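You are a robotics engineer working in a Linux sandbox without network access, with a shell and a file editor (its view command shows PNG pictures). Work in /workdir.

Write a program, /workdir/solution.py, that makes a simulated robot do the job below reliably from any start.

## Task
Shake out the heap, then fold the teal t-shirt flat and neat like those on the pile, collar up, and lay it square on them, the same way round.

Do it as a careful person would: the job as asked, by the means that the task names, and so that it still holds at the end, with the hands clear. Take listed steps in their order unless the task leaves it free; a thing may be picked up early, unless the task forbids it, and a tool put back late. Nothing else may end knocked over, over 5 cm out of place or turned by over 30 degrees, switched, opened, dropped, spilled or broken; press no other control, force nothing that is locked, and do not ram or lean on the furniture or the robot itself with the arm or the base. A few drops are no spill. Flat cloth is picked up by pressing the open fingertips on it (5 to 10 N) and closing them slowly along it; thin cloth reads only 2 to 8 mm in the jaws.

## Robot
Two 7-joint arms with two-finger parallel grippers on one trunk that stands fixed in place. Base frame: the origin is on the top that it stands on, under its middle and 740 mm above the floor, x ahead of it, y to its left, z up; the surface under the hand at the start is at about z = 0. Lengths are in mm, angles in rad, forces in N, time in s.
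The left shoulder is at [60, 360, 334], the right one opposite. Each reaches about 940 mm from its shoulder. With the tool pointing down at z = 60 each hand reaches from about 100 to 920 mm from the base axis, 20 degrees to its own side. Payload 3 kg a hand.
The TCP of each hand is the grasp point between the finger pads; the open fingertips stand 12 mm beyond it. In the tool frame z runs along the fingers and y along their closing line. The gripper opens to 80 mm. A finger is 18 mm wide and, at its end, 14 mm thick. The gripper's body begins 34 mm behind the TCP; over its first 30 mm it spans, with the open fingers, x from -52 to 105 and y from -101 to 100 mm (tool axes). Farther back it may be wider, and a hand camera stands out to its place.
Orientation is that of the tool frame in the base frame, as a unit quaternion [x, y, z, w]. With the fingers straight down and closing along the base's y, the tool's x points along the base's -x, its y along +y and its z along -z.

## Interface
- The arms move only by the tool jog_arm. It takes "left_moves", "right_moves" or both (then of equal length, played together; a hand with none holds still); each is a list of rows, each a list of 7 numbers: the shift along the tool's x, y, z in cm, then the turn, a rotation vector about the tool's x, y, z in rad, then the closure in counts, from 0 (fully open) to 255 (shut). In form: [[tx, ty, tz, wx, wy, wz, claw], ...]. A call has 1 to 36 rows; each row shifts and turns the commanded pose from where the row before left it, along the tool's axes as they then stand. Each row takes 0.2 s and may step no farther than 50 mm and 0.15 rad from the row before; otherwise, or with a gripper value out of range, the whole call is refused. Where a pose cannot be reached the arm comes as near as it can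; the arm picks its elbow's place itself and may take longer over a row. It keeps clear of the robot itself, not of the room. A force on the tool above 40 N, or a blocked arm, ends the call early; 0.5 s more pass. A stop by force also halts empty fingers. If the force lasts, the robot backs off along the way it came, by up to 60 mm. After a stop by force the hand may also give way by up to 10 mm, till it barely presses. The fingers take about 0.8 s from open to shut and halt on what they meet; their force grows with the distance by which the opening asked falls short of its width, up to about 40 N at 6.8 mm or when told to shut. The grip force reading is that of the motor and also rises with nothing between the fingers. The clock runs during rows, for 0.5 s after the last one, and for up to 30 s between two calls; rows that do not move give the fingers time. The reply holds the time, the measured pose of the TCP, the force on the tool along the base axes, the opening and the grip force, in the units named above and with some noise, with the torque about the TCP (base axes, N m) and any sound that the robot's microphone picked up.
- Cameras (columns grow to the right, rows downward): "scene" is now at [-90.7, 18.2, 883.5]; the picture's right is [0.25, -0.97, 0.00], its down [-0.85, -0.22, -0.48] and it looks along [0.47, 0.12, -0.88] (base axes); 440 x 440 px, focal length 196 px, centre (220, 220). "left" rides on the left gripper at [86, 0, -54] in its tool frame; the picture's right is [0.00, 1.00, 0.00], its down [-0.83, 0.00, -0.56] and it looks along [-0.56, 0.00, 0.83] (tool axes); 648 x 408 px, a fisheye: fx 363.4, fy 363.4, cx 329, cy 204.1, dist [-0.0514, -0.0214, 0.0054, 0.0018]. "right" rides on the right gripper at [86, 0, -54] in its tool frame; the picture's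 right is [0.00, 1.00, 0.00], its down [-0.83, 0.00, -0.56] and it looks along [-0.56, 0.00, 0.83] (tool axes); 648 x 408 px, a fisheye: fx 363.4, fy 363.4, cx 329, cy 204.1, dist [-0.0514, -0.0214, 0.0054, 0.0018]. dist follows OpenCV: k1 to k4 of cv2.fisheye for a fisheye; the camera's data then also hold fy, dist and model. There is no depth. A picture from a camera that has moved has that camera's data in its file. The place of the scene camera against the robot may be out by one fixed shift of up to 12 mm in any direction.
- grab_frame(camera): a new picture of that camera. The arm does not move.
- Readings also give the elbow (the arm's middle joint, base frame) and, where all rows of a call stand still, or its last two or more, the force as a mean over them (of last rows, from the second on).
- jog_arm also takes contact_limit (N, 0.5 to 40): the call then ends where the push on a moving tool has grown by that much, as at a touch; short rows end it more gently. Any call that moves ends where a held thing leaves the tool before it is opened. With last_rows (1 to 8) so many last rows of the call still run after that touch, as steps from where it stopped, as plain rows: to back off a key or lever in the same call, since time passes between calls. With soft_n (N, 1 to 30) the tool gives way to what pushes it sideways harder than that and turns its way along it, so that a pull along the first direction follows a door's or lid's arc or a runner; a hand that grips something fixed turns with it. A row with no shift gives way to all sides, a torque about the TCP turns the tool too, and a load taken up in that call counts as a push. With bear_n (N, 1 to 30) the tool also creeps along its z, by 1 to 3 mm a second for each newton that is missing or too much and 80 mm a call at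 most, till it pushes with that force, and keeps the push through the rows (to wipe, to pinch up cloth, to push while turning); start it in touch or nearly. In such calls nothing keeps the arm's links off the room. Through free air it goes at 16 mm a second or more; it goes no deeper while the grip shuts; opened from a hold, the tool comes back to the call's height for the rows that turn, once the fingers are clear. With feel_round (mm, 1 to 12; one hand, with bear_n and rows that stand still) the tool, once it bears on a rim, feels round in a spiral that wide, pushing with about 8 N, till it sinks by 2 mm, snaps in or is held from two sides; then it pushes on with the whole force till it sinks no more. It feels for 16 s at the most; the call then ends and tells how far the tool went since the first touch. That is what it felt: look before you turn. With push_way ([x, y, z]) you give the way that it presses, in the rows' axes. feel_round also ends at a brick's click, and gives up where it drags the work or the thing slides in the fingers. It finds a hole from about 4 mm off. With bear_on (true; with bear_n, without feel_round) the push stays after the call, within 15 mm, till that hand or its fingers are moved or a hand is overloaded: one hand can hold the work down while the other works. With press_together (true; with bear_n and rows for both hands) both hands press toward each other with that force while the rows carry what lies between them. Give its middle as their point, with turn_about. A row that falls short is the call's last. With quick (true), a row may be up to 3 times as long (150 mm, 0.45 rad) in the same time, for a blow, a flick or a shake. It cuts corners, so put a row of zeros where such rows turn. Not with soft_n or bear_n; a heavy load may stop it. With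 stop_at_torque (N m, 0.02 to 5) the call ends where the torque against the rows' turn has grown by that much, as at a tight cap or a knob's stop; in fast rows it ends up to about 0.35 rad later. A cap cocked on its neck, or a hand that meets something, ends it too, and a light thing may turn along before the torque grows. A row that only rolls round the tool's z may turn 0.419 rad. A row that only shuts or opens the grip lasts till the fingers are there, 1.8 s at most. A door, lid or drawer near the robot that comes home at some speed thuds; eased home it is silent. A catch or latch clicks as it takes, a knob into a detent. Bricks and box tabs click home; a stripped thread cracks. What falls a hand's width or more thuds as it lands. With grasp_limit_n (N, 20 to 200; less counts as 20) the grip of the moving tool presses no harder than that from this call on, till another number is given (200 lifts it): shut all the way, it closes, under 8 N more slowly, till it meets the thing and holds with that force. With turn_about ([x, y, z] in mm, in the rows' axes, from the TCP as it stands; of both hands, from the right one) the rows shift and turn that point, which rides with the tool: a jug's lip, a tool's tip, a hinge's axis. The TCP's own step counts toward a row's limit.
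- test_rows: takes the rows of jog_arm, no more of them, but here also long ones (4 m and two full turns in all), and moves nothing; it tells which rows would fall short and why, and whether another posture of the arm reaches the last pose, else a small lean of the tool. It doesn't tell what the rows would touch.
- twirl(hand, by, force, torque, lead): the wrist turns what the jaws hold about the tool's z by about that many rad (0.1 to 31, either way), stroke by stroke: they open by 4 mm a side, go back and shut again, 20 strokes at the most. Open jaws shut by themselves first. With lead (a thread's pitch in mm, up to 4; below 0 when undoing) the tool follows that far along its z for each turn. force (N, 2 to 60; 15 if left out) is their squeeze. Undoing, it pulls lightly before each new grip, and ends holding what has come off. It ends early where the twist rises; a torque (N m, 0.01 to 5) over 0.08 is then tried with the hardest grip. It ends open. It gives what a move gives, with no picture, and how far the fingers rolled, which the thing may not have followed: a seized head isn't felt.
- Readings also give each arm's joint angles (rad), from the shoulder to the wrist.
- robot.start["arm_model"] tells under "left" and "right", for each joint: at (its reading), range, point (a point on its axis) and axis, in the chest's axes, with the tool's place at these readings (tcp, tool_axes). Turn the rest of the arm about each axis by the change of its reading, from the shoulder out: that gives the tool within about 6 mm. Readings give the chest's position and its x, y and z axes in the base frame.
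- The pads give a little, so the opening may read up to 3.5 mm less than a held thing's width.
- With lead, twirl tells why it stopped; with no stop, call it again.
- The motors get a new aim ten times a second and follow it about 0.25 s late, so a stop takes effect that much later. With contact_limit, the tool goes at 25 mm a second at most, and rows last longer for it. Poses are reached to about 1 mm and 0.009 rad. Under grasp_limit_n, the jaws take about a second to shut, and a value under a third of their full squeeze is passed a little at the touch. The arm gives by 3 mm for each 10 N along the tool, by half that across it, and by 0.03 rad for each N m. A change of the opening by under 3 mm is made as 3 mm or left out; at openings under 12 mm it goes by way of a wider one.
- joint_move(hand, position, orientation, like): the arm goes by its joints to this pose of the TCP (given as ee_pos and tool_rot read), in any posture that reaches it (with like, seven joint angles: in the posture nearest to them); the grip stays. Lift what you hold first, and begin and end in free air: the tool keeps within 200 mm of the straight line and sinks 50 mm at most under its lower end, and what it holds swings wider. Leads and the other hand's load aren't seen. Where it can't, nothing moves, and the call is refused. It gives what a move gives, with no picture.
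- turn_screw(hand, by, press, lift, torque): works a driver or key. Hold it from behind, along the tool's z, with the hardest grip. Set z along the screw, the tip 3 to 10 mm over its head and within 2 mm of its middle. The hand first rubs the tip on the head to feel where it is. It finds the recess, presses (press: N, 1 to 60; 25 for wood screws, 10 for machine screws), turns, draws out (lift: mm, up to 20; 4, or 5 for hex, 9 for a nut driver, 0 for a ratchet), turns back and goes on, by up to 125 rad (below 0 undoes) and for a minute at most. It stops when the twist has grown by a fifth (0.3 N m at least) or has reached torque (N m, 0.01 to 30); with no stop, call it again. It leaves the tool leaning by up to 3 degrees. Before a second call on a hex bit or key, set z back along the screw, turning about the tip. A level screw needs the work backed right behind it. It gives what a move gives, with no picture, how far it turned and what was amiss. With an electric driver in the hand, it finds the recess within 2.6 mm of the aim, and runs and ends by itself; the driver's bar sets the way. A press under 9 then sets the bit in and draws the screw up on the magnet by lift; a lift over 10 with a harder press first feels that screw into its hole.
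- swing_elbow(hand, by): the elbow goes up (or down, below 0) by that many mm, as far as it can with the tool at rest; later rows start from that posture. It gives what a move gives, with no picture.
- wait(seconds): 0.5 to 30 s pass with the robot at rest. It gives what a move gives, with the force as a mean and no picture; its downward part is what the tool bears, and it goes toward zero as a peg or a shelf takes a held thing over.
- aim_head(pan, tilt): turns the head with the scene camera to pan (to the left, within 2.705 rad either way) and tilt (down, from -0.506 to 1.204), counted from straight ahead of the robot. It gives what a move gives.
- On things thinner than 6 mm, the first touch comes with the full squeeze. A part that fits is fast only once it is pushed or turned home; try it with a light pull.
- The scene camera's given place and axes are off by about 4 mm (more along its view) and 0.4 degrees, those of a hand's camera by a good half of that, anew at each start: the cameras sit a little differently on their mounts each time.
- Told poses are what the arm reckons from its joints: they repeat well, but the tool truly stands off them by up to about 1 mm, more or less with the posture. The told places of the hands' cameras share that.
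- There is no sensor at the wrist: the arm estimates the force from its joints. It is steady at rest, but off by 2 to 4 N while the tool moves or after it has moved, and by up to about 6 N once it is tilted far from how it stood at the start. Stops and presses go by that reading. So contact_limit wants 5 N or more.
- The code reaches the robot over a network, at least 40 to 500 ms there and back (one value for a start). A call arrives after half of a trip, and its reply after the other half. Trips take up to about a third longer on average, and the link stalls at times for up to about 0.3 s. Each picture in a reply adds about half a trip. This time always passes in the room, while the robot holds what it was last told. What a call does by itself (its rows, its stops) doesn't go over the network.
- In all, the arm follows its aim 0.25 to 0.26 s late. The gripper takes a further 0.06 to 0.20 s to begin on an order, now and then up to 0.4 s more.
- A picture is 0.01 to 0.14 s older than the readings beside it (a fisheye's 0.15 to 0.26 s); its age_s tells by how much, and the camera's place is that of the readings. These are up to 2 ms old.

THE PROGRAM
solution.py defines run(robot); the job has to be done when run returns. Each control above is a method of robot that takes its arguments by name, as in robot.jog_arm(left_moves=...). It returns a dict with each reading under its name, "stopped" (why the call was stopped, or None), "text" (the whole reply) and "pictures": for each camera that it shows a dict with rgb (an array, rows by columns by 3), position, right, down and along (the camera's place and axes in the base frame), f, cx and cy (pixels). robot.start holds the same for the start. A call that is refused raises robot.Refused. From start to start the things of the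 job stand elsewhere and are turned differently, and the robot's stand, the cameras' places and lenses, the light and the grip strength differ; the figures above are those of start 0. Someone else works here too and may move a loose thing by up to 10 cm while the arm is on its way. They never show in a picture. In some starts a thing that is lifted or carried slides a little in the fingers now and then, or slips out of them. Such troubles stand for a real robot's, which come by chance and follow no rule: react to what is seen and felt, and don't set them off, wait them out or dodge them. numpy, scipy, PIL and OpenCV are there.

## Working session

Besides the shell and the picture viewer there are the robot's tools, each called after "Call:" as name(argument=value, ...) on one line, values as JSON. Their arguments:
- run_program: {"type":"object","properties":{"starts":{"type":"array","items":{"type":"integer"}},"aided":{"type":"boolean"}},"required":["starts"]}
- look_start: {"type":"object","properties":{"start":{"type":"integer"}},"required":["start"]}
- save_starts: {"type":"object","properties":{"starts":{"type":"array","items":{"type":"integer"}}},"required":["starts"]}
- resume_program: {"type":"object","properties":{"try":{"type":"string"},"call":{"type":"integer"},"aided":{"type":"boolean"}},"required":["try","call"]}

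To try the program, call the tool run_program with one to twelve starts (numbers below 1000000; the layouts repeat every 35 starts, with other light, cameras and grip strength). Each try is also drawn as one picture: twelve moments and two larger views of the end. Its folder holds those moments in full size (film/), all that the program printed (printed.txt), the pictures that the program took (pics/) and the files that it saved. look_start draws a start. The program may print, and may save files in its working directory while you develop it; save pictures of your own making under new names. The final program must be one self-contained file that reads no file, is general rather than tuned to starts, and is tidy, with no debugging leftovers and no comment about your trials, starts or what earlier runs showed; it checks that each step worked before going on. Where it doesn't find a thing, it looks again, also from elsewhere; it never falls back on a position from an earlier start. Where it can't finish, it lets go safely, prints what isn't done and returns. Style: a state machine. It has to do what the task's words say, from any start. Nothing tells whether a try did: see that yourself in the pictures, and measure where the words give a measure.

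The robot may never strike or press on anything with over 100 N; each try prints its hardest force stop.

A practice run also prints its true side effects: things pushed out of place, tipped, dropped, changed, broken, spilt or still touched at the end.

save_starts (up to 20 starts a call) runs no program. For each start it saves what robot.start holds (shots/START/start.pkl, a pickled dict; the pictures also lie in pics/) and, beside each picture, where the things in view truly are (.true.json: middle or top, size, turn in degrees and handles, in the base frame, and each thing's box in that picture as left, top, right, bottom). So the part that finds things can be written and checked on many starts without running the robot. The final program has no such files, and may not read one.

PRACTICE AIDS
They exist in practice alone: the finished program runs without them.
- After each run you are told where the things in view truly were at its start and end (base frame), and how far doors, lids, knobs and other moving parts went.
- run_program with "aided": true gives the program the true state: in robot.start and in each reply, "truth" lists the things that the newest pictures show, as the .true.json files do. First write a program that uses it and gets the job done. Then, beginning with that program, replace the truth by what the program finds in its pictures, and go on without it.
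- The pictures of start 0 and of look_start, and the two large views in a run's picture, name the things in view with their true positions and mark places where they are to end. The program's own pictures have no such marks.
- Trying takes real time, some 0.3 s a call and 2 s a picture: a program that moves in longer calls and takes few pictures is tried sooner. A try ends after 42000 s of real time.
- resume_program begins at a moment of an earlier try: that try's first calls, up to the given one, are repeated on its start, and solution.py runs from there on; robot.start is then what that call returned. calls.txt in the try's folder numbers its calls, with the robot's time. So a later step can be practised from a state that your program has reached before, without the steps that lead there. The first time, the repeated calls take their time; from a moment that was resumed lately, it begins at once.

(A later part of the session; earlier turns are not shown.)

```bash
cd /workdir && ls dev src && cat dev/debug.py dev/exp.py dev/build.sh && wc -l src/*
```

```text
dev:
base.py
build.sh
debug.py
exp.py
geo.py
kin.py
mock.py
seq.py
view.py

src:
a_head.py
b_vision.py
c_model.py
d_arms.py
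e_strokes.py
f_job.py


# ================= development only
import os, time, traceback, json, pickle
LOG = open("log.txt", "w", buffering=1)
np.set_printoptions(precision=2, suppress=True, linewidth=200)
def log(*a): print(*a, file=LOG)
START = int(os.environ.get("START") or os.getcwd().split("start")[-1].split("_")[0])
class Spy:
    def __init__(s, r): s.r = r; s.start = r.start; s.Refused = r.Refused; s.n = 0
    def __getattr__(s, name):
        f = getattr(s.r, name)
        def g(**kw):
            t = time.time(); r = f(**kw); s.n += 1
            if name == "jog_arm":
                hs = [h for h in HANDS if h + "_moves" in kw]
                extra = {k: r[k] for k in r if k not in s.start and "joints allow" not in k and k != "truth" and "mean force" not in k}
                log("   %d jog" % s.n, len(kw[hs[0] + "_moves"]), "real %.0f" % (time.time() - t), "t", r["time"], r["stopped"] or "",
                    *[(h[0], np.round(r[h + "_ee_pos"]).astype(int).tolist(), r[h + "_width"], np.round(r[h + "_force"]).astype(int).tolist(), "q", np.round(r[h + "_joint angles"], 1).tolist()) for h in hs], {k: v for k, v in extra.items() if "stop" not in k} or "")
            else:
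                log("   %d" % s.n, name, kw if name != "test_rows" else r["text"][:600], *[{k: v for k, v in t.items() if k in ("own_corners", "top_z", "corners") or "top" in k} for t in r.get("truth", []) if t["name"] == "teal t-shirt" and name == "grab_frame" and kw["camera"] != "scene"])
            return r
        return g
_best_hold = best_hold
def best_hold(paths, *a, **k):
    r = _best_hold(paths, *a, **k)
    if len(paths[0]) <= 3: log("   hold", r[0], {h: p[np.argmax(r[0])][min(1, p.shape[1] - 1)] for h, p in r[1].items() if not np.isnan(p[np.argmax(r[0])]).any()})
    return r
_search = search
def search(*a):
    t = time.process_time(); r = _search(*a); log("   search", r[0][0], r[1][0].round(1), "cpu %.1f" % (time.process_time() - t)); return r
_choose = Job.choose
def choose(s, paths, *a, **k):
    r = _choose(s, paths, *a, **k)
    if len(paths[0]) > 3: log("   chose", s.places[0][r[0]], s.places[1][r[0]].round(1), {h: p[1] for h, p in r[1].items()})
    return r
Job.choose = choose
def setup(job): return job.survey
def stop(job, state, history): return False
exec(open("/workdir/dev/exp.py").read())
def run(robot):
    job = Job(Spy(robot)); history = []
    state = setup(job); t0 = time.time()
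    for _ in range(MOST_STEPS):
        log("STATE", state.__name__, "call", job.robot.n, "t", job.arms.reading["time"], "real %.0f" % (time.time() - t0)); history.append(state.__name__)
        try:
            pickle.dump({k: v for k, v in job.__dict__.items() if k not in ("robot", "arms", "cloth", "last_check")}, open("job_%03d.pkl" % job.robot.n, "wb"))
            state = state()
        except (Trouble, robot.Refused) as trouble:
            log("TROUBLE", trouble); state = job.recover; history.append("!" + str(trouble)[:40])
        except Exception:
            log(traceback.format_exc()); history.append("CRASH"); break
        log("   pile", job.pile, "frame", job.frame, "creases", {k: round(float(v)) for k, v in job.creases.items()}, job.packet and np.round(job.packet[1:]))
        if state is None or stop(job, state, history): break
    print(" ".join(history))
def stop(job, state, history): return len(history) > 24 or sum(h[0] == "!" for h in history) > 2
#!/bin/bash
# build.sh [final]
cd /workdir
cat src/a_head.py src/b_vision.py src/c_model.py src/d_arms.py src/e_strokes.py src/f_job.py > solution.py
if [ "$1" != final ]; then python3 - <<'PY'
d=open('/workdir/dev/debug.py').read().replace('exec(open("/workdir/dev/exp.py").read())',open('/workdir/dev/exp.py').read())
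open('/workdir/solution.py','a').write(d)
PY
fi
python3 -m py_compile solution.py && rm -rf __pycache__
   71 src/a_head.py
  189 src/b_vision.py
  130 src/c_model.py
  148 src/d_arms.py
  107 src/e_strokes.py
  488 src/f_job.py
 1133 total
```

```bash
cd /workdir && cat src/a_head.py src/b_vision.py src/c_model.py
```

```text
"""Shake out the heaped t-shirt, fold it like those on the pile and lay it on them.

A state machine: each state makes one move with the cloth, looks at the result and
names the next state. Lengths are in mm, angles in rad, all in the base frame.
"""
import contextlib
import itertools

import cv2
import numpy as np
from scipy.spatial.transform import Rotation

HANDS = ("left", "right")
SIDE = {"left": 1, "right": -1}
OTHER = {"left": "right", "right": "left"}

# The shirt, lying flat. Its own frame starts in the middle of the hem and points to the collar.
BODY_WIDTH = 320
BODY_LENGTH = 432
ARMPIT = 250
CUFF = (325, 225)

# The pile and its board. The pile's frame starts in its middle and points from the collar to the fold.
PILE_SIZE = (222, 184)
PILE_TOP = 51
BOARD_SIZE = (300, 240)
BOARD_MIDDLE = (8, -4)

MOST_STEPS = 60


class Trouble(Exception):
    """A step did not go as planned."""


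class FellShort(Trouble):
    """An arm could not follow its way."""


# ---------------------------------------------------------------- plane geometry

def heading(angle):
    return np.stack([np.cos(angle), np.sin(angle)], -1)


def bearing(v):
    return np.arctan2(v[..., 1], v[..., 0])


def norm(v):
    return np.linalg.norm(v, axis=-1)


def unit(v):
    return v / np.maximum(norm(v), 1e-9)[..., None]


def wrap(angle, period=2 * np.pi):
    return (angle + period / 2) % period - period / 2


def to_world(frame, along, across):
    """A frame is (x, y, angle); across counts to the left of its direction."""
    frame = np.asarray(frame, float)
    along, across = np.asarray(along)[..., None], np.asarray(across)[..., None]
    return frame[..., :2] + along * heading(frame[..., 2]) + across * heading(frame[..., 2] + np.pi / 2)


def to_frame(frame, points):
    offset = np.asarray(points, float) - frame[:2]
    return np.stack([offset @ heading(frame[2]), offset @ heading(frame[2] + np.pi / 2)], -1)


# ---------------------------------------------------------------- pictures

def project(camera, points):
    """Pixels of points in space; far outside the picture for those that it cannot show."""
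    offset = points - np.asarray(camera["position"])
    x, y, z = (offset @ np.asarray(camera[axis]) for axis in ("right", "down", "along"))
    radius = np.hypot(x, y) + 1e-9
    angle = np.arctan2(radius, z)
    if camera.get("model") == "fisheye":
        scale = angle * (1 + sum(k * angle ** (2 * i + 2) for i, k in enumerate(camera["dist"]))) / radius
    else:
        scale = 1 / np.maximum(z, 1e-6)
    pixels = np.stack([camera["cx"] + camera["f"] * scale * x,
                       camera["cy"] + camera.get("fy", camera["f"]) * scale * y], -1)
    return np.where((angle < 1.1)[..., None], pixels, -1e4)


def in_view(camera, pixels):
    """Which pixels lie in the picture and, for a hand's camera, clear of its open fingers."""
    rows, columns = np.shape(camera["rgb"])[:2]
    inside = ((pixels >= 1) & (pixels <= (columns - 2, rows - 2))).all(-1)
    if camera.get("model") != "fisheye":
        return inside
    x, y = np.moveaxis((pixels - (camera["cx"], camera["cy"])) / camera["f"], -1, 0)
    return inside & ~((y > 0.21) & (abs(x) > 0.3))


class Plan:
    """Pictures redrawn as seen from straight above; columns run along x, rows along y."""

    def __init__(self, cameras, centre, reach, height=0.0, step=2.0):
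        self.step = step
        self.origin = np.asarray(centre, float) - reach
        ticks = np.arange(0, 2 * reach, step)
        self.points = self.origin + np.stack(np.meshgrid(ticks, ticks), -1)
        self.rgb = np.zeros(self.points.shape[:2] + (3,), np.float32)
        self.seen = np.zeros(self.points.shape[:2], bool)
        for camera in cameras:
            pixels = project(camera, np.insert(self.points, 2, height, -1)).astype(np.float32)
            fresh = in_view(camera, pixels) & ~self.seen
            self.rgb[fresh] = cv2.remap(np.asarray(camera["rgb"], np.float32), pixels, None, cv2.INTER_LINEAR)[fresh]
            self.seen |= fresh
        self.rgb = cv2.GaussianBlur(self.rgb, (0, 0), 0.8)
        red, green, blue = self.rgb.transpose(2, 0, 1)
        self.teal = self.opened((green - red > 0.15 * (green + red) + 2) & (blue > 0.6 * green), 5)

    def disc(self, size):
        size = 2 * int(size / self.step / 2) + 1
        return cv2.getStructuringElement(cv2.MORPH_ELLIPSE, (size, size))

    def opened(self, mask, size):
        return cv2.morphologyEx(mask.astype(np.uint8), cv2.MORPH_OPEN, self.disc(size)) > 0

    def grown(self, mask, by):
        return cv2.dilate(mask.astype(np.uint8), self.disc(2 * by)) > 0

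    def area(self, mask):
        return mask.sum() * self.step ** 2

    def blobs(self, mask, least):
        """The connected parts of a mask with at least this area, largest first."""
        _, labels, stats, _ = cv2.connectedComponentsWithStats(mask.astype(np.uint8))
        sizes = stats[1:, cv2.CC_STAT_AREA] * self.step ** 2
        return [labels == i + 1 for i in np.argsort(-sizes) if sizes[i] >= least]

    def outline(self, mask):
        contours, _ = cv2.findContours(mask.astype(np.uint8), cv2.RETR_EXTERNAL, cv2.CHAIN_APPROX_NONE)
        return self.origin + self.step * max(contours, key=len)[:, 0]

    def inside(self, polygon):
        corners = np.round((polygon - self.origin) / self.step).astype(np.int32)
        return cv2.fillPoly(np.zeros(self.seen.shape, np.uint8), [corners], 1) > 0

    def hull(self, mask):
        return self.inside(cv2.convexHull(self.points[mask].astype(np.float32))[:, 0])

    def print_on(self, mask):
        """The gears that are printed on the chest: whatever is not teal well inside a piece of cloth."""
        return self.opened(mask & ~self.teal & ~self.grown(~mask, 8), 9)

    def sample(self, image, points):
        index = np.clip(np.round((points - self.origin) / self.step).astype(int), 0, len(image) - 1)
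        return image[index[..., 1], index[..., 0]]


def find_room(plan, cloth, board):
    """For each point of the plan, how far it lies inside the free table top; below 0 outside it."""
    ring = plan.grown(cloth, 70) & ~plan.grown(cloth, 25) & ~board & plan.seen
    colour = np.log(cv2.GaussianBlur(plan.rgb, (0, 0), 1.0) + 8)
    colour -= np.median(colour[ring], 0)
    light = colour.mean(-1)
    alike = plan.seen & (light > -0.55) & (norm(colour - light[..., None]) < 0.14)
    parts = plan.blobs(plan.opened(alike | plan.grown(cloth, 25) | board, 45), 150000)
    if not parts:
        raise Trouble("the table is not to be seen")
    bare = max(parts, key=lambda part: (part & ring).sum())
    for hole in plan.blobs(~bare, 0):
        if plan.area(hole) < 20000:
            bare |= hole
    inner, outer = (cv2.distanceTransform(m.astype(np.uint8), cv2.DIST_L2, 5) for m in (bare, ~bare))
    return plan.step * (inner - outer)


def box(frame, length, width):
    return to_world(frame, np.array([1, 1, -1, -1]) * length / 2, np.array([1, -1, -1, 1]) * width / 2)


def fit_box(points, angle):
    """Frame, length and width of the rectangle that an outline follows, turned about like angle."""
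    def misfit(frame):
        local = to_frame(frame, points)
        low, high = np.percentile(local, [4, 96], axis=0)
        return np.minimum(np.minimum(abs(local - low), abs(local - high)).min(-1), 8).mean()

    frame = min((np.array([0, 0, angle + turn]) for turn in np.radians(np.arange(-30, 30, 0.5))), key=misfit)
    local = to_frame(frame, points)
    low, high = np.percentile(local, [2, 98], axis=0)
    frame[:2] = to_world(frame, *(low + high) / 2)
    return frame, *(high - low)


class Cloth:
    """The shirt as one look shows it."""

    def __init__(self, plan, teal):
        self.plan = plan
        self.outline = plan.outline(teal)
        self.mask = plan.inside(self.outline)
        self.middle = plan.points[self.mask].mean(0)
        self.area = plan.area(self.mask)
        self.print = plan.print_on(self.mask)
        self.print_shows = plan.area(self.print) > 1500

    def tip(self, reach):
        """The point of the outline where reach is greatest, and the way in which it points."""
        tip = self.outline[np.argmax(reach)]
        near = self.plan.points[self.mask & (norm(self.plan.points - tip) < 70)]
        return tip, unit(tip - near.mean(0))

    def find_hem(self):
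        """The frame of the edge that looks most like the hem with its two sides, and its misfit."""
        corners = cv2.convexHull(self.outline.astype(np.float32))[:, 0]
        pairs = np.array([(p, q) for p, q in itertools.permutations(corners, 2) if abs(norm(p - q) - BODY_WIDTH) < 45])
        if not len(pairs):
            return None, np.inf
        frames = np.c_[pairs.mean(1), bearing(pairs[:, 0] - pairs[:, 1]) - np.pi / 2]
        sides, half = np.arange(15, 190, 25), BODY_WIDTH / 2 - 2
        stations = to_world(frames[:, None], np.r_[np.zeros(13), sides, sides],
                            np.r_[np.linspace(-half, half, 13), 0 * sides + half, 0 * sides - half])
        edge = np.where(self.mask, *(cv2.distanceTransform(m.astype(np.uint8), cv2.DIST_L2, 5) for m in (self.mask, ~self.mask)))
        misfit = np.minimum(self.plan.sample(edge, stations) * self.plan.step, 40).mean(-1)
        along, across = (grid.ravel() for grid in np.meshgrid((40, 100, 160), (-120, -60, 0, 60, 120)))
        misfit += 5 * (~self.plan.sample(self.mask, to_world(frames[:, None], along, across))).sum(-1)
        return frames[np.argmin(misfit)], misfit.min()

    def side(self, frame, sign, along):
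        """How far the cloth reaches out to one side of the frame at these places along it."""
        local = to_frame(frame, self.outline)
        return np.where(abs(local[:, 0] - np.asarray(along)[:, None]) < 3, sign * local[:, 1], -500).max(-1)

    def end(self, frame, sign, across):
        """Where the cloth ends (sign 1) or begins (-1) along the frame at these places across it."""
        local = to_frame(frame, self.outline)
        return sign * np.where(abs(local[:, 1] - np.asarray(across)[:, None]) < 3, sign * local[:, 0], -900).max(-1)

    def squared(self, frame, widths):
        """The frame set true to the hem and to those sides (sign: half width) that are named."""
        along = np.arange(30, 210, 10)
        for _ in range(3):
            lines = [sign * (straight(along, self.side(frame, sign, along)) - (0, half)) for sign, half in widths.items()]
            slope, shift = np.clip(np.mean(lines, 0), (-0.15, -40), (0.15, 40))
            hem = np.clip(np.median(self.end(frame, -1, np.arange(-60, 61, 10))), -60, 60)
            frame = np.r_[to_world(frame, hem, shift), frame[2] + np.arctan(slope)]
        return frame

    def collar(self, frame):
        """The two points where the collar stands out farthest, in the frame's terms."""
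        local = to_frame(frame, self.outline)
        halves = (local[(sign * local[:, 1] > 15) & (sign * local[:, 1] < 85)] for sign in (1, -1))
        return np.array([half[np.argmax(half[:, 0])] if len(half) else (0, 0) for half in halves])


def straight(x, y):
    """Slope and offset of a line through points, heedless of a few stray ones."""
    first, second = np.triu_indices(len(x), 3)
    slope = np.median((y[second] - y[first]) / (x[second] - x[first]))
    return np.array([slope, np.median(y - slope * x)])


# ---------------------------------------------------------------- what the arms can do
# A pose is (x, y, z, yaw, lean, roll). With all angles 0 the fingers point down and close along y;
# lean tilts the tool about its closing line, camera upward, and roll tilts it across that line.

SHOULDER = {hand: np.array([60.0, 360.0 * SIDE[hand], 334.0]) for hand in HANDS}
UPPER_ARM, FOREARM, WRIST_OFFSET, WRIST_TO_TCP = 327, 393, 88, 207
WRIST_REACH = (180, 715)
TWIST_RANGE = (-2.07, 3.64)
COLUMNS = ((0, 0, 450, 38), (60, 360, 334, 72), (60, -360, 334, 72))  # post and shoulders: x, y, top, radius
LEANS = (0.0, 0.2, 0.4, -0.17, -0.35)
HAND_BALLS = np.array([[0, 0, -145, 52], [0, 0, -95, 50], [0, 68, -66, 42], [0, -68, -66, 42],
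                       [78, 0, -62, 36], [0, 0, -12, 28]], float)
BALL_RADII = np.r_[75, 72, 62, 58, 58, 56, 56, HAND_BALLS[:, 3]]
HAND_UNDERSIDE = np.array([[0, 100, -34], [0, -100, -34], [-45, 0, -34], [100, 0, -34], [0, 30, 10], [0, -30, 10]], float)
CAMERA_MOUNT = np.array([86, 0, -54.0])
ENOUGH = 40


def tool_axes(poses):
    """The tool's x, y and z in the base frame, as rows."""
    yaw, lean, roll = (np.asarray(poses, float)[..., i, None] for i in (3, 4, 5))
    ahead = np.concatenate([np.cos(yaw), np.sin(yaw), 0 * yaw], -1)
    across = np.concatenate([-np.sin(yaw), np.cos(yaw), 0 * yaw], -1)
    up = np.array([0, 0, 1.0])
    x, z = up * np.sin(lean) - ahead * np.cos(lean), -ahead * np.sin(lean) - up * np.cos(lean)
    return np.stack([x, across * np.cos(roll) + z * np.sin(roll), z * np.cos(roll) - across * np.sin(roll)], -2)


def twist_of(hand, poses):
    """How far the last joint has the tool turned, counted toward the other arm."""
    return -SIDE[hand] * (poses[..., 3] - bearing(poses[..., :2] - SHOULDER[hand][:2]))


def arm_shape(hand, poses, obstacle):
    """Centres of balls that cover the arm in these poses, and its slack to its limits in mm."""
    axes = tool_axes(poses)
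    tcp, fingers, shoulder = poses[..., :3], axes[..., 2, :], SHOULDER[hand]
    flange = tcp - WRIST_TO_TCP * fingers
    out = flange - shoulder
    wrist = flange - WRIST_OFFSET * unit(out - (out * fingers).sum(-1, keepdims=True) * fingers)
    span = norm(wrist - shoulder)
    way = unit(wrist - shoulder)
    left = unit(np.cross([0, 0, 1.0], out))
    along = np.clip((span ** 2 + UPPER_ARM ** 2 - FOREARM ** 2) / (2 * span), -UPPER_ARM, UPPER_ARM)[..., None]
    elbow = shoulder + along * way + np.sqrt(UPPER_ARM ** 2 - along ** 2) * np.cross(way, left)
    bulge = -SIDE[hand] * left
    links = [shoulder + 0 * elbow, elbow, 0.67 * elbow + 0.33 * wrist, 0.33 * elbow + 0.67 * wrist + 40 * bulge,
             wrist, wrist + 72 * bulge, flange]
    balls = np.concatenate([np.stack(links, -2), tcp[..., None, :] + HAND_BALLS[:, :3] @ axes], -2)
    twist = twist_of(hand, poses)
    limits = [span - WRIST_REACH[0], 2 * (WRIST_REACH[1] - span),
              200 * (twist - TWIST_RANGE[0]), 200 * (TWIST_RANGE[1] - twist),
              obstacle(tcp[..., None, :] + HAND_UNDERSIDE @ axes).min(-1)]
    for x, y, top, radius in COLUMNS:
        away = np.hypot(norm(balls[..., :2] - (x, y)), np.maximum(balls[..., 2] - top, 0)) - BALL_RADII - radius
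        limits.append(away[..., len(links) - 1 if (x, y) == tuple(shoulder[:2]) else 1:].min(-1))
    return balls, np.min(limits, 0)


def clearance(balls, others):
    squares = (balls ** 2).sum(-1)[..., :, None] + (others ** 2).sum(-1)[..., None, :] - 2 * balls @ others.swapaxes(-1, -2)
    return (np.sqrt(np.maximum(squares, 0)) - BALL_RADII[:, None] - BALL_RADII).min((-1, -2))


def stroke(*stops):
    """Way points of one grip, each given as (place, height, direction of the closing line, [roll])."""
    rows = [np.broadcast_arrays(place[..., 0], place[..., 1], height, closing, roll[0] if roll else 0.0)
            for place, height, closing, *roll in stops]
    return np.stack(np.broadcast_arrays(*(np.stack(row, -1) for row in rows)), -2)


def ways_to_hold(hand, path, turns, obstacle, held):
    """Each way of turning and leaning the hand along a stroke, as (poses, balls, slack, cost)."""
    for turn in turns:
        yaw = path[..., 3] + turn - np.pi / 2
        if held is None:
            twists = twist_of(hand, np.concatenate([path[..., :3], yaw[..., None]], -1))
            off_middle = -SIDE[hand] * ((twists.max(-1) + twists.min(-1)) / 2 - np.mean(TWIST_RANGE))
            half_turns = [-np.floor(off_middle / np.pi) - more for more in (0, 1)]
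        else:
            half_turns = [np.round((held[3] - yaw[..., 0]) / np.pi)]
        for half_turn, lean in itertools.product(half_turns, LEANS):
            flip = np.pi * half_turn[..., None]
            angles = np.stack(np.broadcast_arrays(yaw + flip, lean, path[..., 4] * np.cos(flip)), -1)
            poses = np.concatenate([path[..., :3], angles], -1)
            balls, slack = arm_shape(hand, poses, obstacle)
            cost = 12 * abs(lean) + 5 * abs(turn) + abs(twist_of(hand, poses) - 0.5).mean(-1)
            yield poses, balls, np.minimum(slack.min(-1), ENOUGH), cost


def best_hold(paths, obstacle, turns=None, hands=None, held=None):
    """The best hands, turns and leans for strokes that are played together, for many candidates.

    Gives a score for each candidate (about the least slack in mm) and each hand's poses, which
    are NaN for a hand that takes no part. turns lists for each stroke by what angles its closing
    line may be changed; held gives the present poses of hands that already hold the cloth.
    """
    best = np.full(len(paths[0]), -np.inf)
    chosen = {hand: np.full(paths[0].shape[:-1] + (6,), np.nan) for hand in HANDS}
    for order in [hands] if hands else itertools.permutations(HANDS, len(paths)):
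        options = [list(ways_to_hold(hand, path, free, obstacle, held[hand] if held else None))
                   for hand, path, free in zip(order, paths, turns or [[0]] * 2)]
        for choice in itertools.product(*options):
            poses, balls, slacks, costs = zip(*choice)
            score = np.min(slacks, 0) - sum(costs)
            hopeful = np.flatnonzero(score > best)
            if len(order) == 2 and len(hopeful):
                apart = clearance(balls[0][hopeful], balls[1][hopeful]).min(-1)
                score[hopeful] = np.minimum(score[hopeful], apart - sum(costs)[hopeful])
            better = score > best
            best[better] = score[better]
            for hand in HANDS:
                chosen[hand][better] = poses[order.index(hand)][better] if hand in order else np.nan
    return best, chosen


def search(room_for, arms_for, angles):
    """Frames on the table with their scores, best first: a coarse sweep, then tries round the best."""
    frames = np.array(list(itertools.product(np.arange(60, 780, 20), np.arange(-480, 480, 20), angles)))
    frames = frames[np.argsort(-room_for(frames))[:700]]
    scores = room_for(frames) + arms_for(frames)
    random = np.random.default_rng(0)
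    for spread in (16, 8):
        best = np.repeat(frames[np.argsort(-scores)[:25]], 10, 0)
        tries = best + random.normal(0, (spread, spread, spread / 200), best.shape)
        frames, scores = np.r_[frames, tries], np.r_[scores, room_for(tries) + arms_for(tries)]
    order = np.argsort(-scores)
    return frames[order], scores[order]
```

```bash
cd /workdir && cat src/d_arms.py src/e_strokes.py
```

```text
# ---------------------------------------------------------------- moving the arms

PARKED = {hand: np.array([340, 540 * SIDE[hand], 380, 0.3 * SIDE[hand], 0, 0]) for hand in HANDS}
SHUT = 255


def claw_for(opening):
    return round(SHUT * (1 - opening / 80))


def route(hand, start, goal, bulge):
    """Poses from start to goal in a sweep round the shoulder, bulging (outward, upward) half way."""
    ends = np.array([start, goal], float)
    offsets = ends[:, :2] - SHOULDER[hand][:2]
    ends[:, :2] = np.c_[norm(offsets), bearing(offsets)]
    share = np.linspace(0, 1, 13)[:, None]
    poses = ends[0] + share * (ends[1] - ends[0]) + 4 * share * (1 - share) * [bulge[0], 0, bulge[1], 0, 0, 0]
    poses[:, :2] = SHOULDER[hand][:2] + poses[:, :1] * heading(poses[:, 1])
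    return poses


def padded(poses, before, after):
    return np.pad(poses, ((before, after), (0, 0)), "edge")


def raised(pose, by):
    return pose + np.multiply.outer(by, (0, 0, 1, 0, 0, 0))


def part(stops, start, end=None):
    return {hand: way[start:end] for hand, way in stops.items()}


class Arms:
    def __init__(self, robot, obstacle):
        self.robot, self.obstacle = robot, obstacle
        self.reading = robot.start
        self.pose = {hand: self.measured(hand) for hand in HANDS}
        self.claw = {hand: 0 for hand in HANDS}

    def measured(self, hand):
        place = np.array(self.reading[hand + "_ee_pos"], float)
        x, y, _ = Rotation.from_quat(self.reading[hand + "_tool_rot"]).as_matrix().T
        about = bearing(place - SHOULDER[hand]) + SIDE[hand] * self.reading[hand + "_joint angles"][6]
        lean = np.arcsin(x[2])
        return np.r_[place, about + wrap(bearing(-x) - about), lean, np.arcsin(np.clip(-y[2] / np.cos(lean), -1, 1))]

    def holds(self, hand):
        return self.claw[hand] == SHUT and self.reading[hand + "_width"] > 0.7

    def check_hold(self, hands):
        for hand in hands:
            if not self.holds(hand):
                raise Trouble(f"the {hand} hand has no cloth")

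    def play(self, paths, claws=None, **options):
        """Go through these poses, one a row, and check that the last is reached."""
        count = len(next(iter(paths.values())))
        moves = {}
        for hand, path in paths.items():
            poses = np.vstack([self.pose[hand], path])
            axes = tool_axes(poses)
            shifts = np.einsum("nij,nj->ni", axes[:-1], np.diff(poses[:, :3], axis=0)) / 10
            turns = Rotation.from_matrix(axes[:-1] @ axes[1:].swapaxes(1, 2)).as_rotvec()
            closures = np.broadcast_to(self.claw[hand] if claws is None else claws, count)
            moves[hand] = [[*map(float, row), int(closure)] for row, closure in zip(np.c_[shifts, turns], closures)]
        for first in range(0, count, 36):
            last = min(first + 36, count) - 1
            self.reading = self.robot.jog_arm(**{hand + "_moves": moves[hand][first:last + 1] for hand in paths}, **options)
            astray = False
            for hand, path in paths.items():
                now = self.measured(hand)
                self.claw[hand] = moves[hand][last][6]
                self.pose[hand] = np.r_[now[:3], path[last][3:]]
                astray |= "bear_n" not in options and norm(now[:3] - path[last][:3]) > 15
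                astray |= norm(wrap(now[3:] - path[last][3:])) > 0.07
            if self.reading["stopped"] or astray:
                self.pose.update({hand: self.measured(hand) for hand in paths})
                raise Trouble(self.reading["stopped"]) if self.reading["stopped"] else FellShort("a hand fell short of its way")

    def move(self, stops, claw=None, step=46.0, rest=0):
        """Go through way points at a steady pace, both hands in time with each other."""
        ways = np.array([np.vstack([self.pose[hand], way]) for hand, way in stops.items()])
        legs = np.diff(ways, axis=1)
        rows = np.maximum(norm(legs[..., :3]) / step, abs(legs[..., 3:]).sum(-1) / 0.14).max(0)
        clock = np.r_[0, np.cumsum(rows + 1e-6)]
        ticks = np.linspace(0, clock[-1], int(np.ceil(clock[-1])) + 1)[1:]
        self.play({hand: padded(np.stack([np.interp(ticks, clock, column) for column in way.T], -1), 0, rest)
                   for hand, way in zip(stops, ways)}, claw)

    def travel(self, goals, claw=None):
        """Bring empty hands to these poses by a way that keeps the arms clear of each other."""
        routes = {}
        for hand in HANDS:
            start = self.pose[hand]
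            if hand not in goals:
                routes[hand] = [start[None]]
                continue
            routes[hand] = [route(hand, start, goals[hand], bulge) for bulge in ((0, 0), (0, 70), (70, 40), (0, 220))]
            routes[hand].append(np.r_[route(hand, start, PARKED[hand], (0, 70)), route(hand, PARKED[hand], goals[hand], (0, 70))])
        best, best_score = None, -np.inf
        for left, right in itertools.product(routes["left"], routes["right"]):
            for waits in ((0, 0), (len(right), 0), (0, len(left))):
                total = max(len(left) + waits[0], len(right) + waits[1])
                ways = {hand: padded(way, wait, total - wait - len(way)) for hand, way, wait in zip(HANDS, (left, right), waits)}
                (left_balls, left_slack), (right_balls, right_slack) = (arm_shape(h, ways[h], self.obstacle) for h in HANDS)
                slack = np.minimum(np.minimum(left_slack, right_slack), clearance(left_balls, right_balls))
                slack -= np.minimum(np.linspace(slack[0], slack[-1], total), ENOUGH) - ENOUGH
                length = np.max([norm(np.diff(way[:, :3], axis=0)) for way in ways.values()], 0).sum()
                score = min(slack.min(), ENOUGH - 1) - length / 60
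                if score > best_score:
                    best, best_score = ways, score
        self.move({hand: best[hand] for hand in goals}, claw)

    def go_upright(self, hand, pose):
        """Go to a pose by the joints, ending with the elbow above the line from shoulder to wrist."""
        inward = -SIDE[hand] * bearing(pose[:2] - SHOULDER[hand][:2])
        like = [inward, 0.0, 0.0, 2.0, 0.0, 1.5, -twist_of(hand, pose)]
        try:
            self.reading = self.robot.joint_move(hand=hand, position=pose[:3].tolist(), like=[float(q) for q in like],
                                                 orientation=Rotation.from_matrix(tool_axes(pose).T).as_quat().tolist())
        except self.robot.Refused:
            return
        self.pose[hand] = self.measured(hand)

    def straighten(self, hands):
        """The elbows wander sideways from move to move; set them upright again."""
        for hand in hands:
            if abs(self.reading[hand + "_joint angles"][2]) > 0.6:
                self.go_upright(hand, self.pose[hand])

    def pinch(self, stops, opening):
        """Come down on the cloth from the first way point toward the second, press and close along it."""
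        claw = claw_for(opening)
        self.travel({hand: stops[hand][0] if hand in stops else PARKED[hand] for hand in HANDS if not self.holds(hand)})
        near = {hand: way[1] - np.r_[12 * tool_axes(way[1])[2], 0, 0, 0] for hand, way in stops.items()}
        self.move({hand: pose[None] for hand, pose in near.items()}, claw, step=30.0)
        claws = [claw, claw, *np.linspace(claw, SHUT, 4)[1:], SHUT]
        self.play({hand: np.tile(self.pose[hand], (len(claws), 1)) for hand in stops}, claws, bear_n=7)
        self.check_hold(stops)

    def let_go(self, stops, opening=28):
        """Open the fingers a little and leave by these way points, as far as the arms can."""
        self.play({hand: self.pose[hand][None] for hand in stops}, claw_for(opening))
        with contextlib.suppress(FellShort):
            self.move(stops, step=35.0)


# ---------------------------------------------------------------- strokes with the cloth
# Each takes an array of frames and gives, for each hand that it needs, the way points for every frame.

PRESS = 16       # height of the TCP when the fingertips just meet flat cloth
CLEAR = 110      # height at which a hand is clear of it
GATHERED = 16    # cloth that a pinch takes up and gives back when it opens
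STRIP_WIDTH = 184
PACKET_LENGTH = 222
CUFF_SPAN = 440
TUNE = dict(carry_inset=10, carry_gap=44, carry_drag=15, carry_side=20, carry_end=26, hem_step=46.0, hem_inset=14, hem_gap=36, hem_roll=0.0, sleeve="corner")


def flip_stroke(frames, start, end, closing, land, parts):
    """Pinch at start, carry the cloth over in an arch to end and leave it there."""
    start, end, closing = to_world(frames, *start), to_world(frames, *end), frames[:, 2] + closing
    half = (end - start) / 2
    arch = [(start + half * (1 - np.cos(t)), PRESS + (land - PRESS) * t / np.pi + 0.65 * norm(half) * np.sin(t), closing)
            for t in np.linspace(0, np.pi, parts + 1)]
    beyond = end + 18 * unit(half)
    return stroke((start, CLEAR, closing), *arch, (beyond, land + 25, closing), (beyond, CLEAR, closing))


def side_strokes(frames, sign, corner, sleeve, crease, parts=3):
    """Fold one side in about a crease; corner and sleeve are (along, out to that side)."""
    return [flip_stroke(frames, (along, sign * out), (along, sign * (2 * crease - out + GATHERED)), np.pi / 2, land, parts)
            for (along, out), land in ((corner, 26), (sleeve, 32))]


def side_turns(sign):
    return [(0, sign * np.pi / 4, np.pi / 2), (0, -sign * np.pi / 4, np.pi / 2)]


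def half_strokes(frames, grips, crease, parts=4):
    """Fold the hem up about a crease; grips are (along, across)."""
    return [flip_stroke(frames, (along, across), (2 * crease - along - GATHERED, across), 0, 42, parts)
            for along, across in grips]


def lay_strokes(frames, grips, closing, lift, start, end, signs, roll=0.0):
    """Take two grips from where they are, let the cloth hang between them and lay it out.

    start and end are (along, height, half span) in the frames, signs the side of each grip.
    """
    middle, line = np.mean(grips, 0), bearing(grips[0] - grips[1])
    turn = wrap(frames[:, 2] + signs[0] * np.pi / 2 - line)
    over = to_world(frames, start[0], 0)
    stops = [(middle + share * (over - middle), height, line + share * turn,
              (1 - share) * norm(grips[0] - grips[1]) / 2 + share * start[2], share * turn, 0)
             for share, height in ((0.15, 0.4 * lift), (0.45, 0.85 * lift), (0.75, lift), (1, lift))]
    for share in (0, 0.33, 0.67, 1):
        along, height, span = np.add(start, share * np.subtract(end, start))
        stops.append((to_world(frames, along, 0), height, line + turn, span, turn, share * roll))
    strokes = []
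    for grip, angle, side in zip(grips, closing, (1, -1)):
        way = [(place + side * np.asarray(span)[..., None] * heading(across), height, angle + turned, rolled)
               for place, height, across, span, turned, rolled in stops]
        away = way[-1][0] + 20 * np.sign(end[0] - start[0]) * heading(frames[:, 2])
        strokes.append(stroke((grip, CLEAR, angle), (grip, PRESS, angle), *way,
                              (away, 50, angle + turn, roll), (away, CLEAR, angle + turn, roll)))
    return strokes


def turn_over_strokes(frames, grips, closing):
    """Hang the shirt from the left and right corner of its hem and lay it on its other face."""
    span = min(norm(grips[0] - grips[1]), BODY_WIDTH - 26) / 2
    return lay_strokes(frames, grips, [closing] * 2, 480, (BODY_LENGTH + 20, 440, span), (14, 22, span), (-1, 1), TUNE["hem_roll"])


def hem_turns():
    return [(0, -np.pi / 4, np.pi / 2), (0, np.pi / 4, np.pi / 2)]


def carry_strokes(packets, piles, span):
    """Hang the folded shirt from the corners of its fold and lay it on the pile, collar first.

    A packet's frame starts in the middle of its fold and points to its collar.
    """
    packets, piles = np.broadcast_arrays(packets, piles)
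    inset, drag = TUNE["carry_inset"], TUNE["carry_drag"]
    far = PACKET_LENGTH / 2 - inset
    near = -PACKET_LENGTH / 2 - drag
    top = PILE_TOP + PACKET_LENGTH + 50
    lifted = np.c_[to_world(packets, 170, 0), packets[:, 2]]
    over = np.c_[to_world(piles, near, 0), packets[:, 2] + wrap(piles[:, 2] - packets[:, 2])]
    piles = np.c_[piles[:, :2], over[:, 2]]
    end = PILE_TOP + TUNE["carry_end"]
    stops = [(packets, inset, CLEAR), (packets, inset, PRESS + 14), (packets, 60, 150),
             *((lifted + share * (over - lifted), 0, top) for share in (0, 0.33, 0.67, 1)),
             (piles, near, PILE_TOP + PACKET_LENGTH), (piles, (near + far) / 2, PILE_TOP + 0.55 * PACKET_LENGTH),
             (piles, far - 20, end + 16), (piles, far, end), (piles, far + 20, end + 25), (piles, far + 20, end + 90)]
    return [stroke(*((to_world(frames, along, sign * span / 2), height, frames[:, 2]) for frames, along, height in stops))
            for sign in (1, -1)]


def push_poses(pile, distance, facing):
    """Slide the pile's board to its left (below 0: right) with both fingertips against its edge.

    The hand leans away from the pile; facing is 1 with its camera on the far side, else -1.
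    """
    way = np.sign(distance)
    edge = BOARD_MIDDLE[1] - way * (BOARD_SIZE[1] / 2 + 10)
    stops = [(edge - 25 * way, 170), (edge - 25 * way, 30), (edge - 25 * way, 16.5), (edge + distance, 16.5),
             (edge + distance - 25 * way, 26), (edge + distance - 40 * way, 170)]
    yaw, lean = pile[2] + facing * way * np.pi / 2, -0.4 if facing > 0 else 0.55
    return np.array([[*to_world(pile, BOARD_MIDDLE[0], across), height, yaw, lean, 0] for across, height in stops])
```

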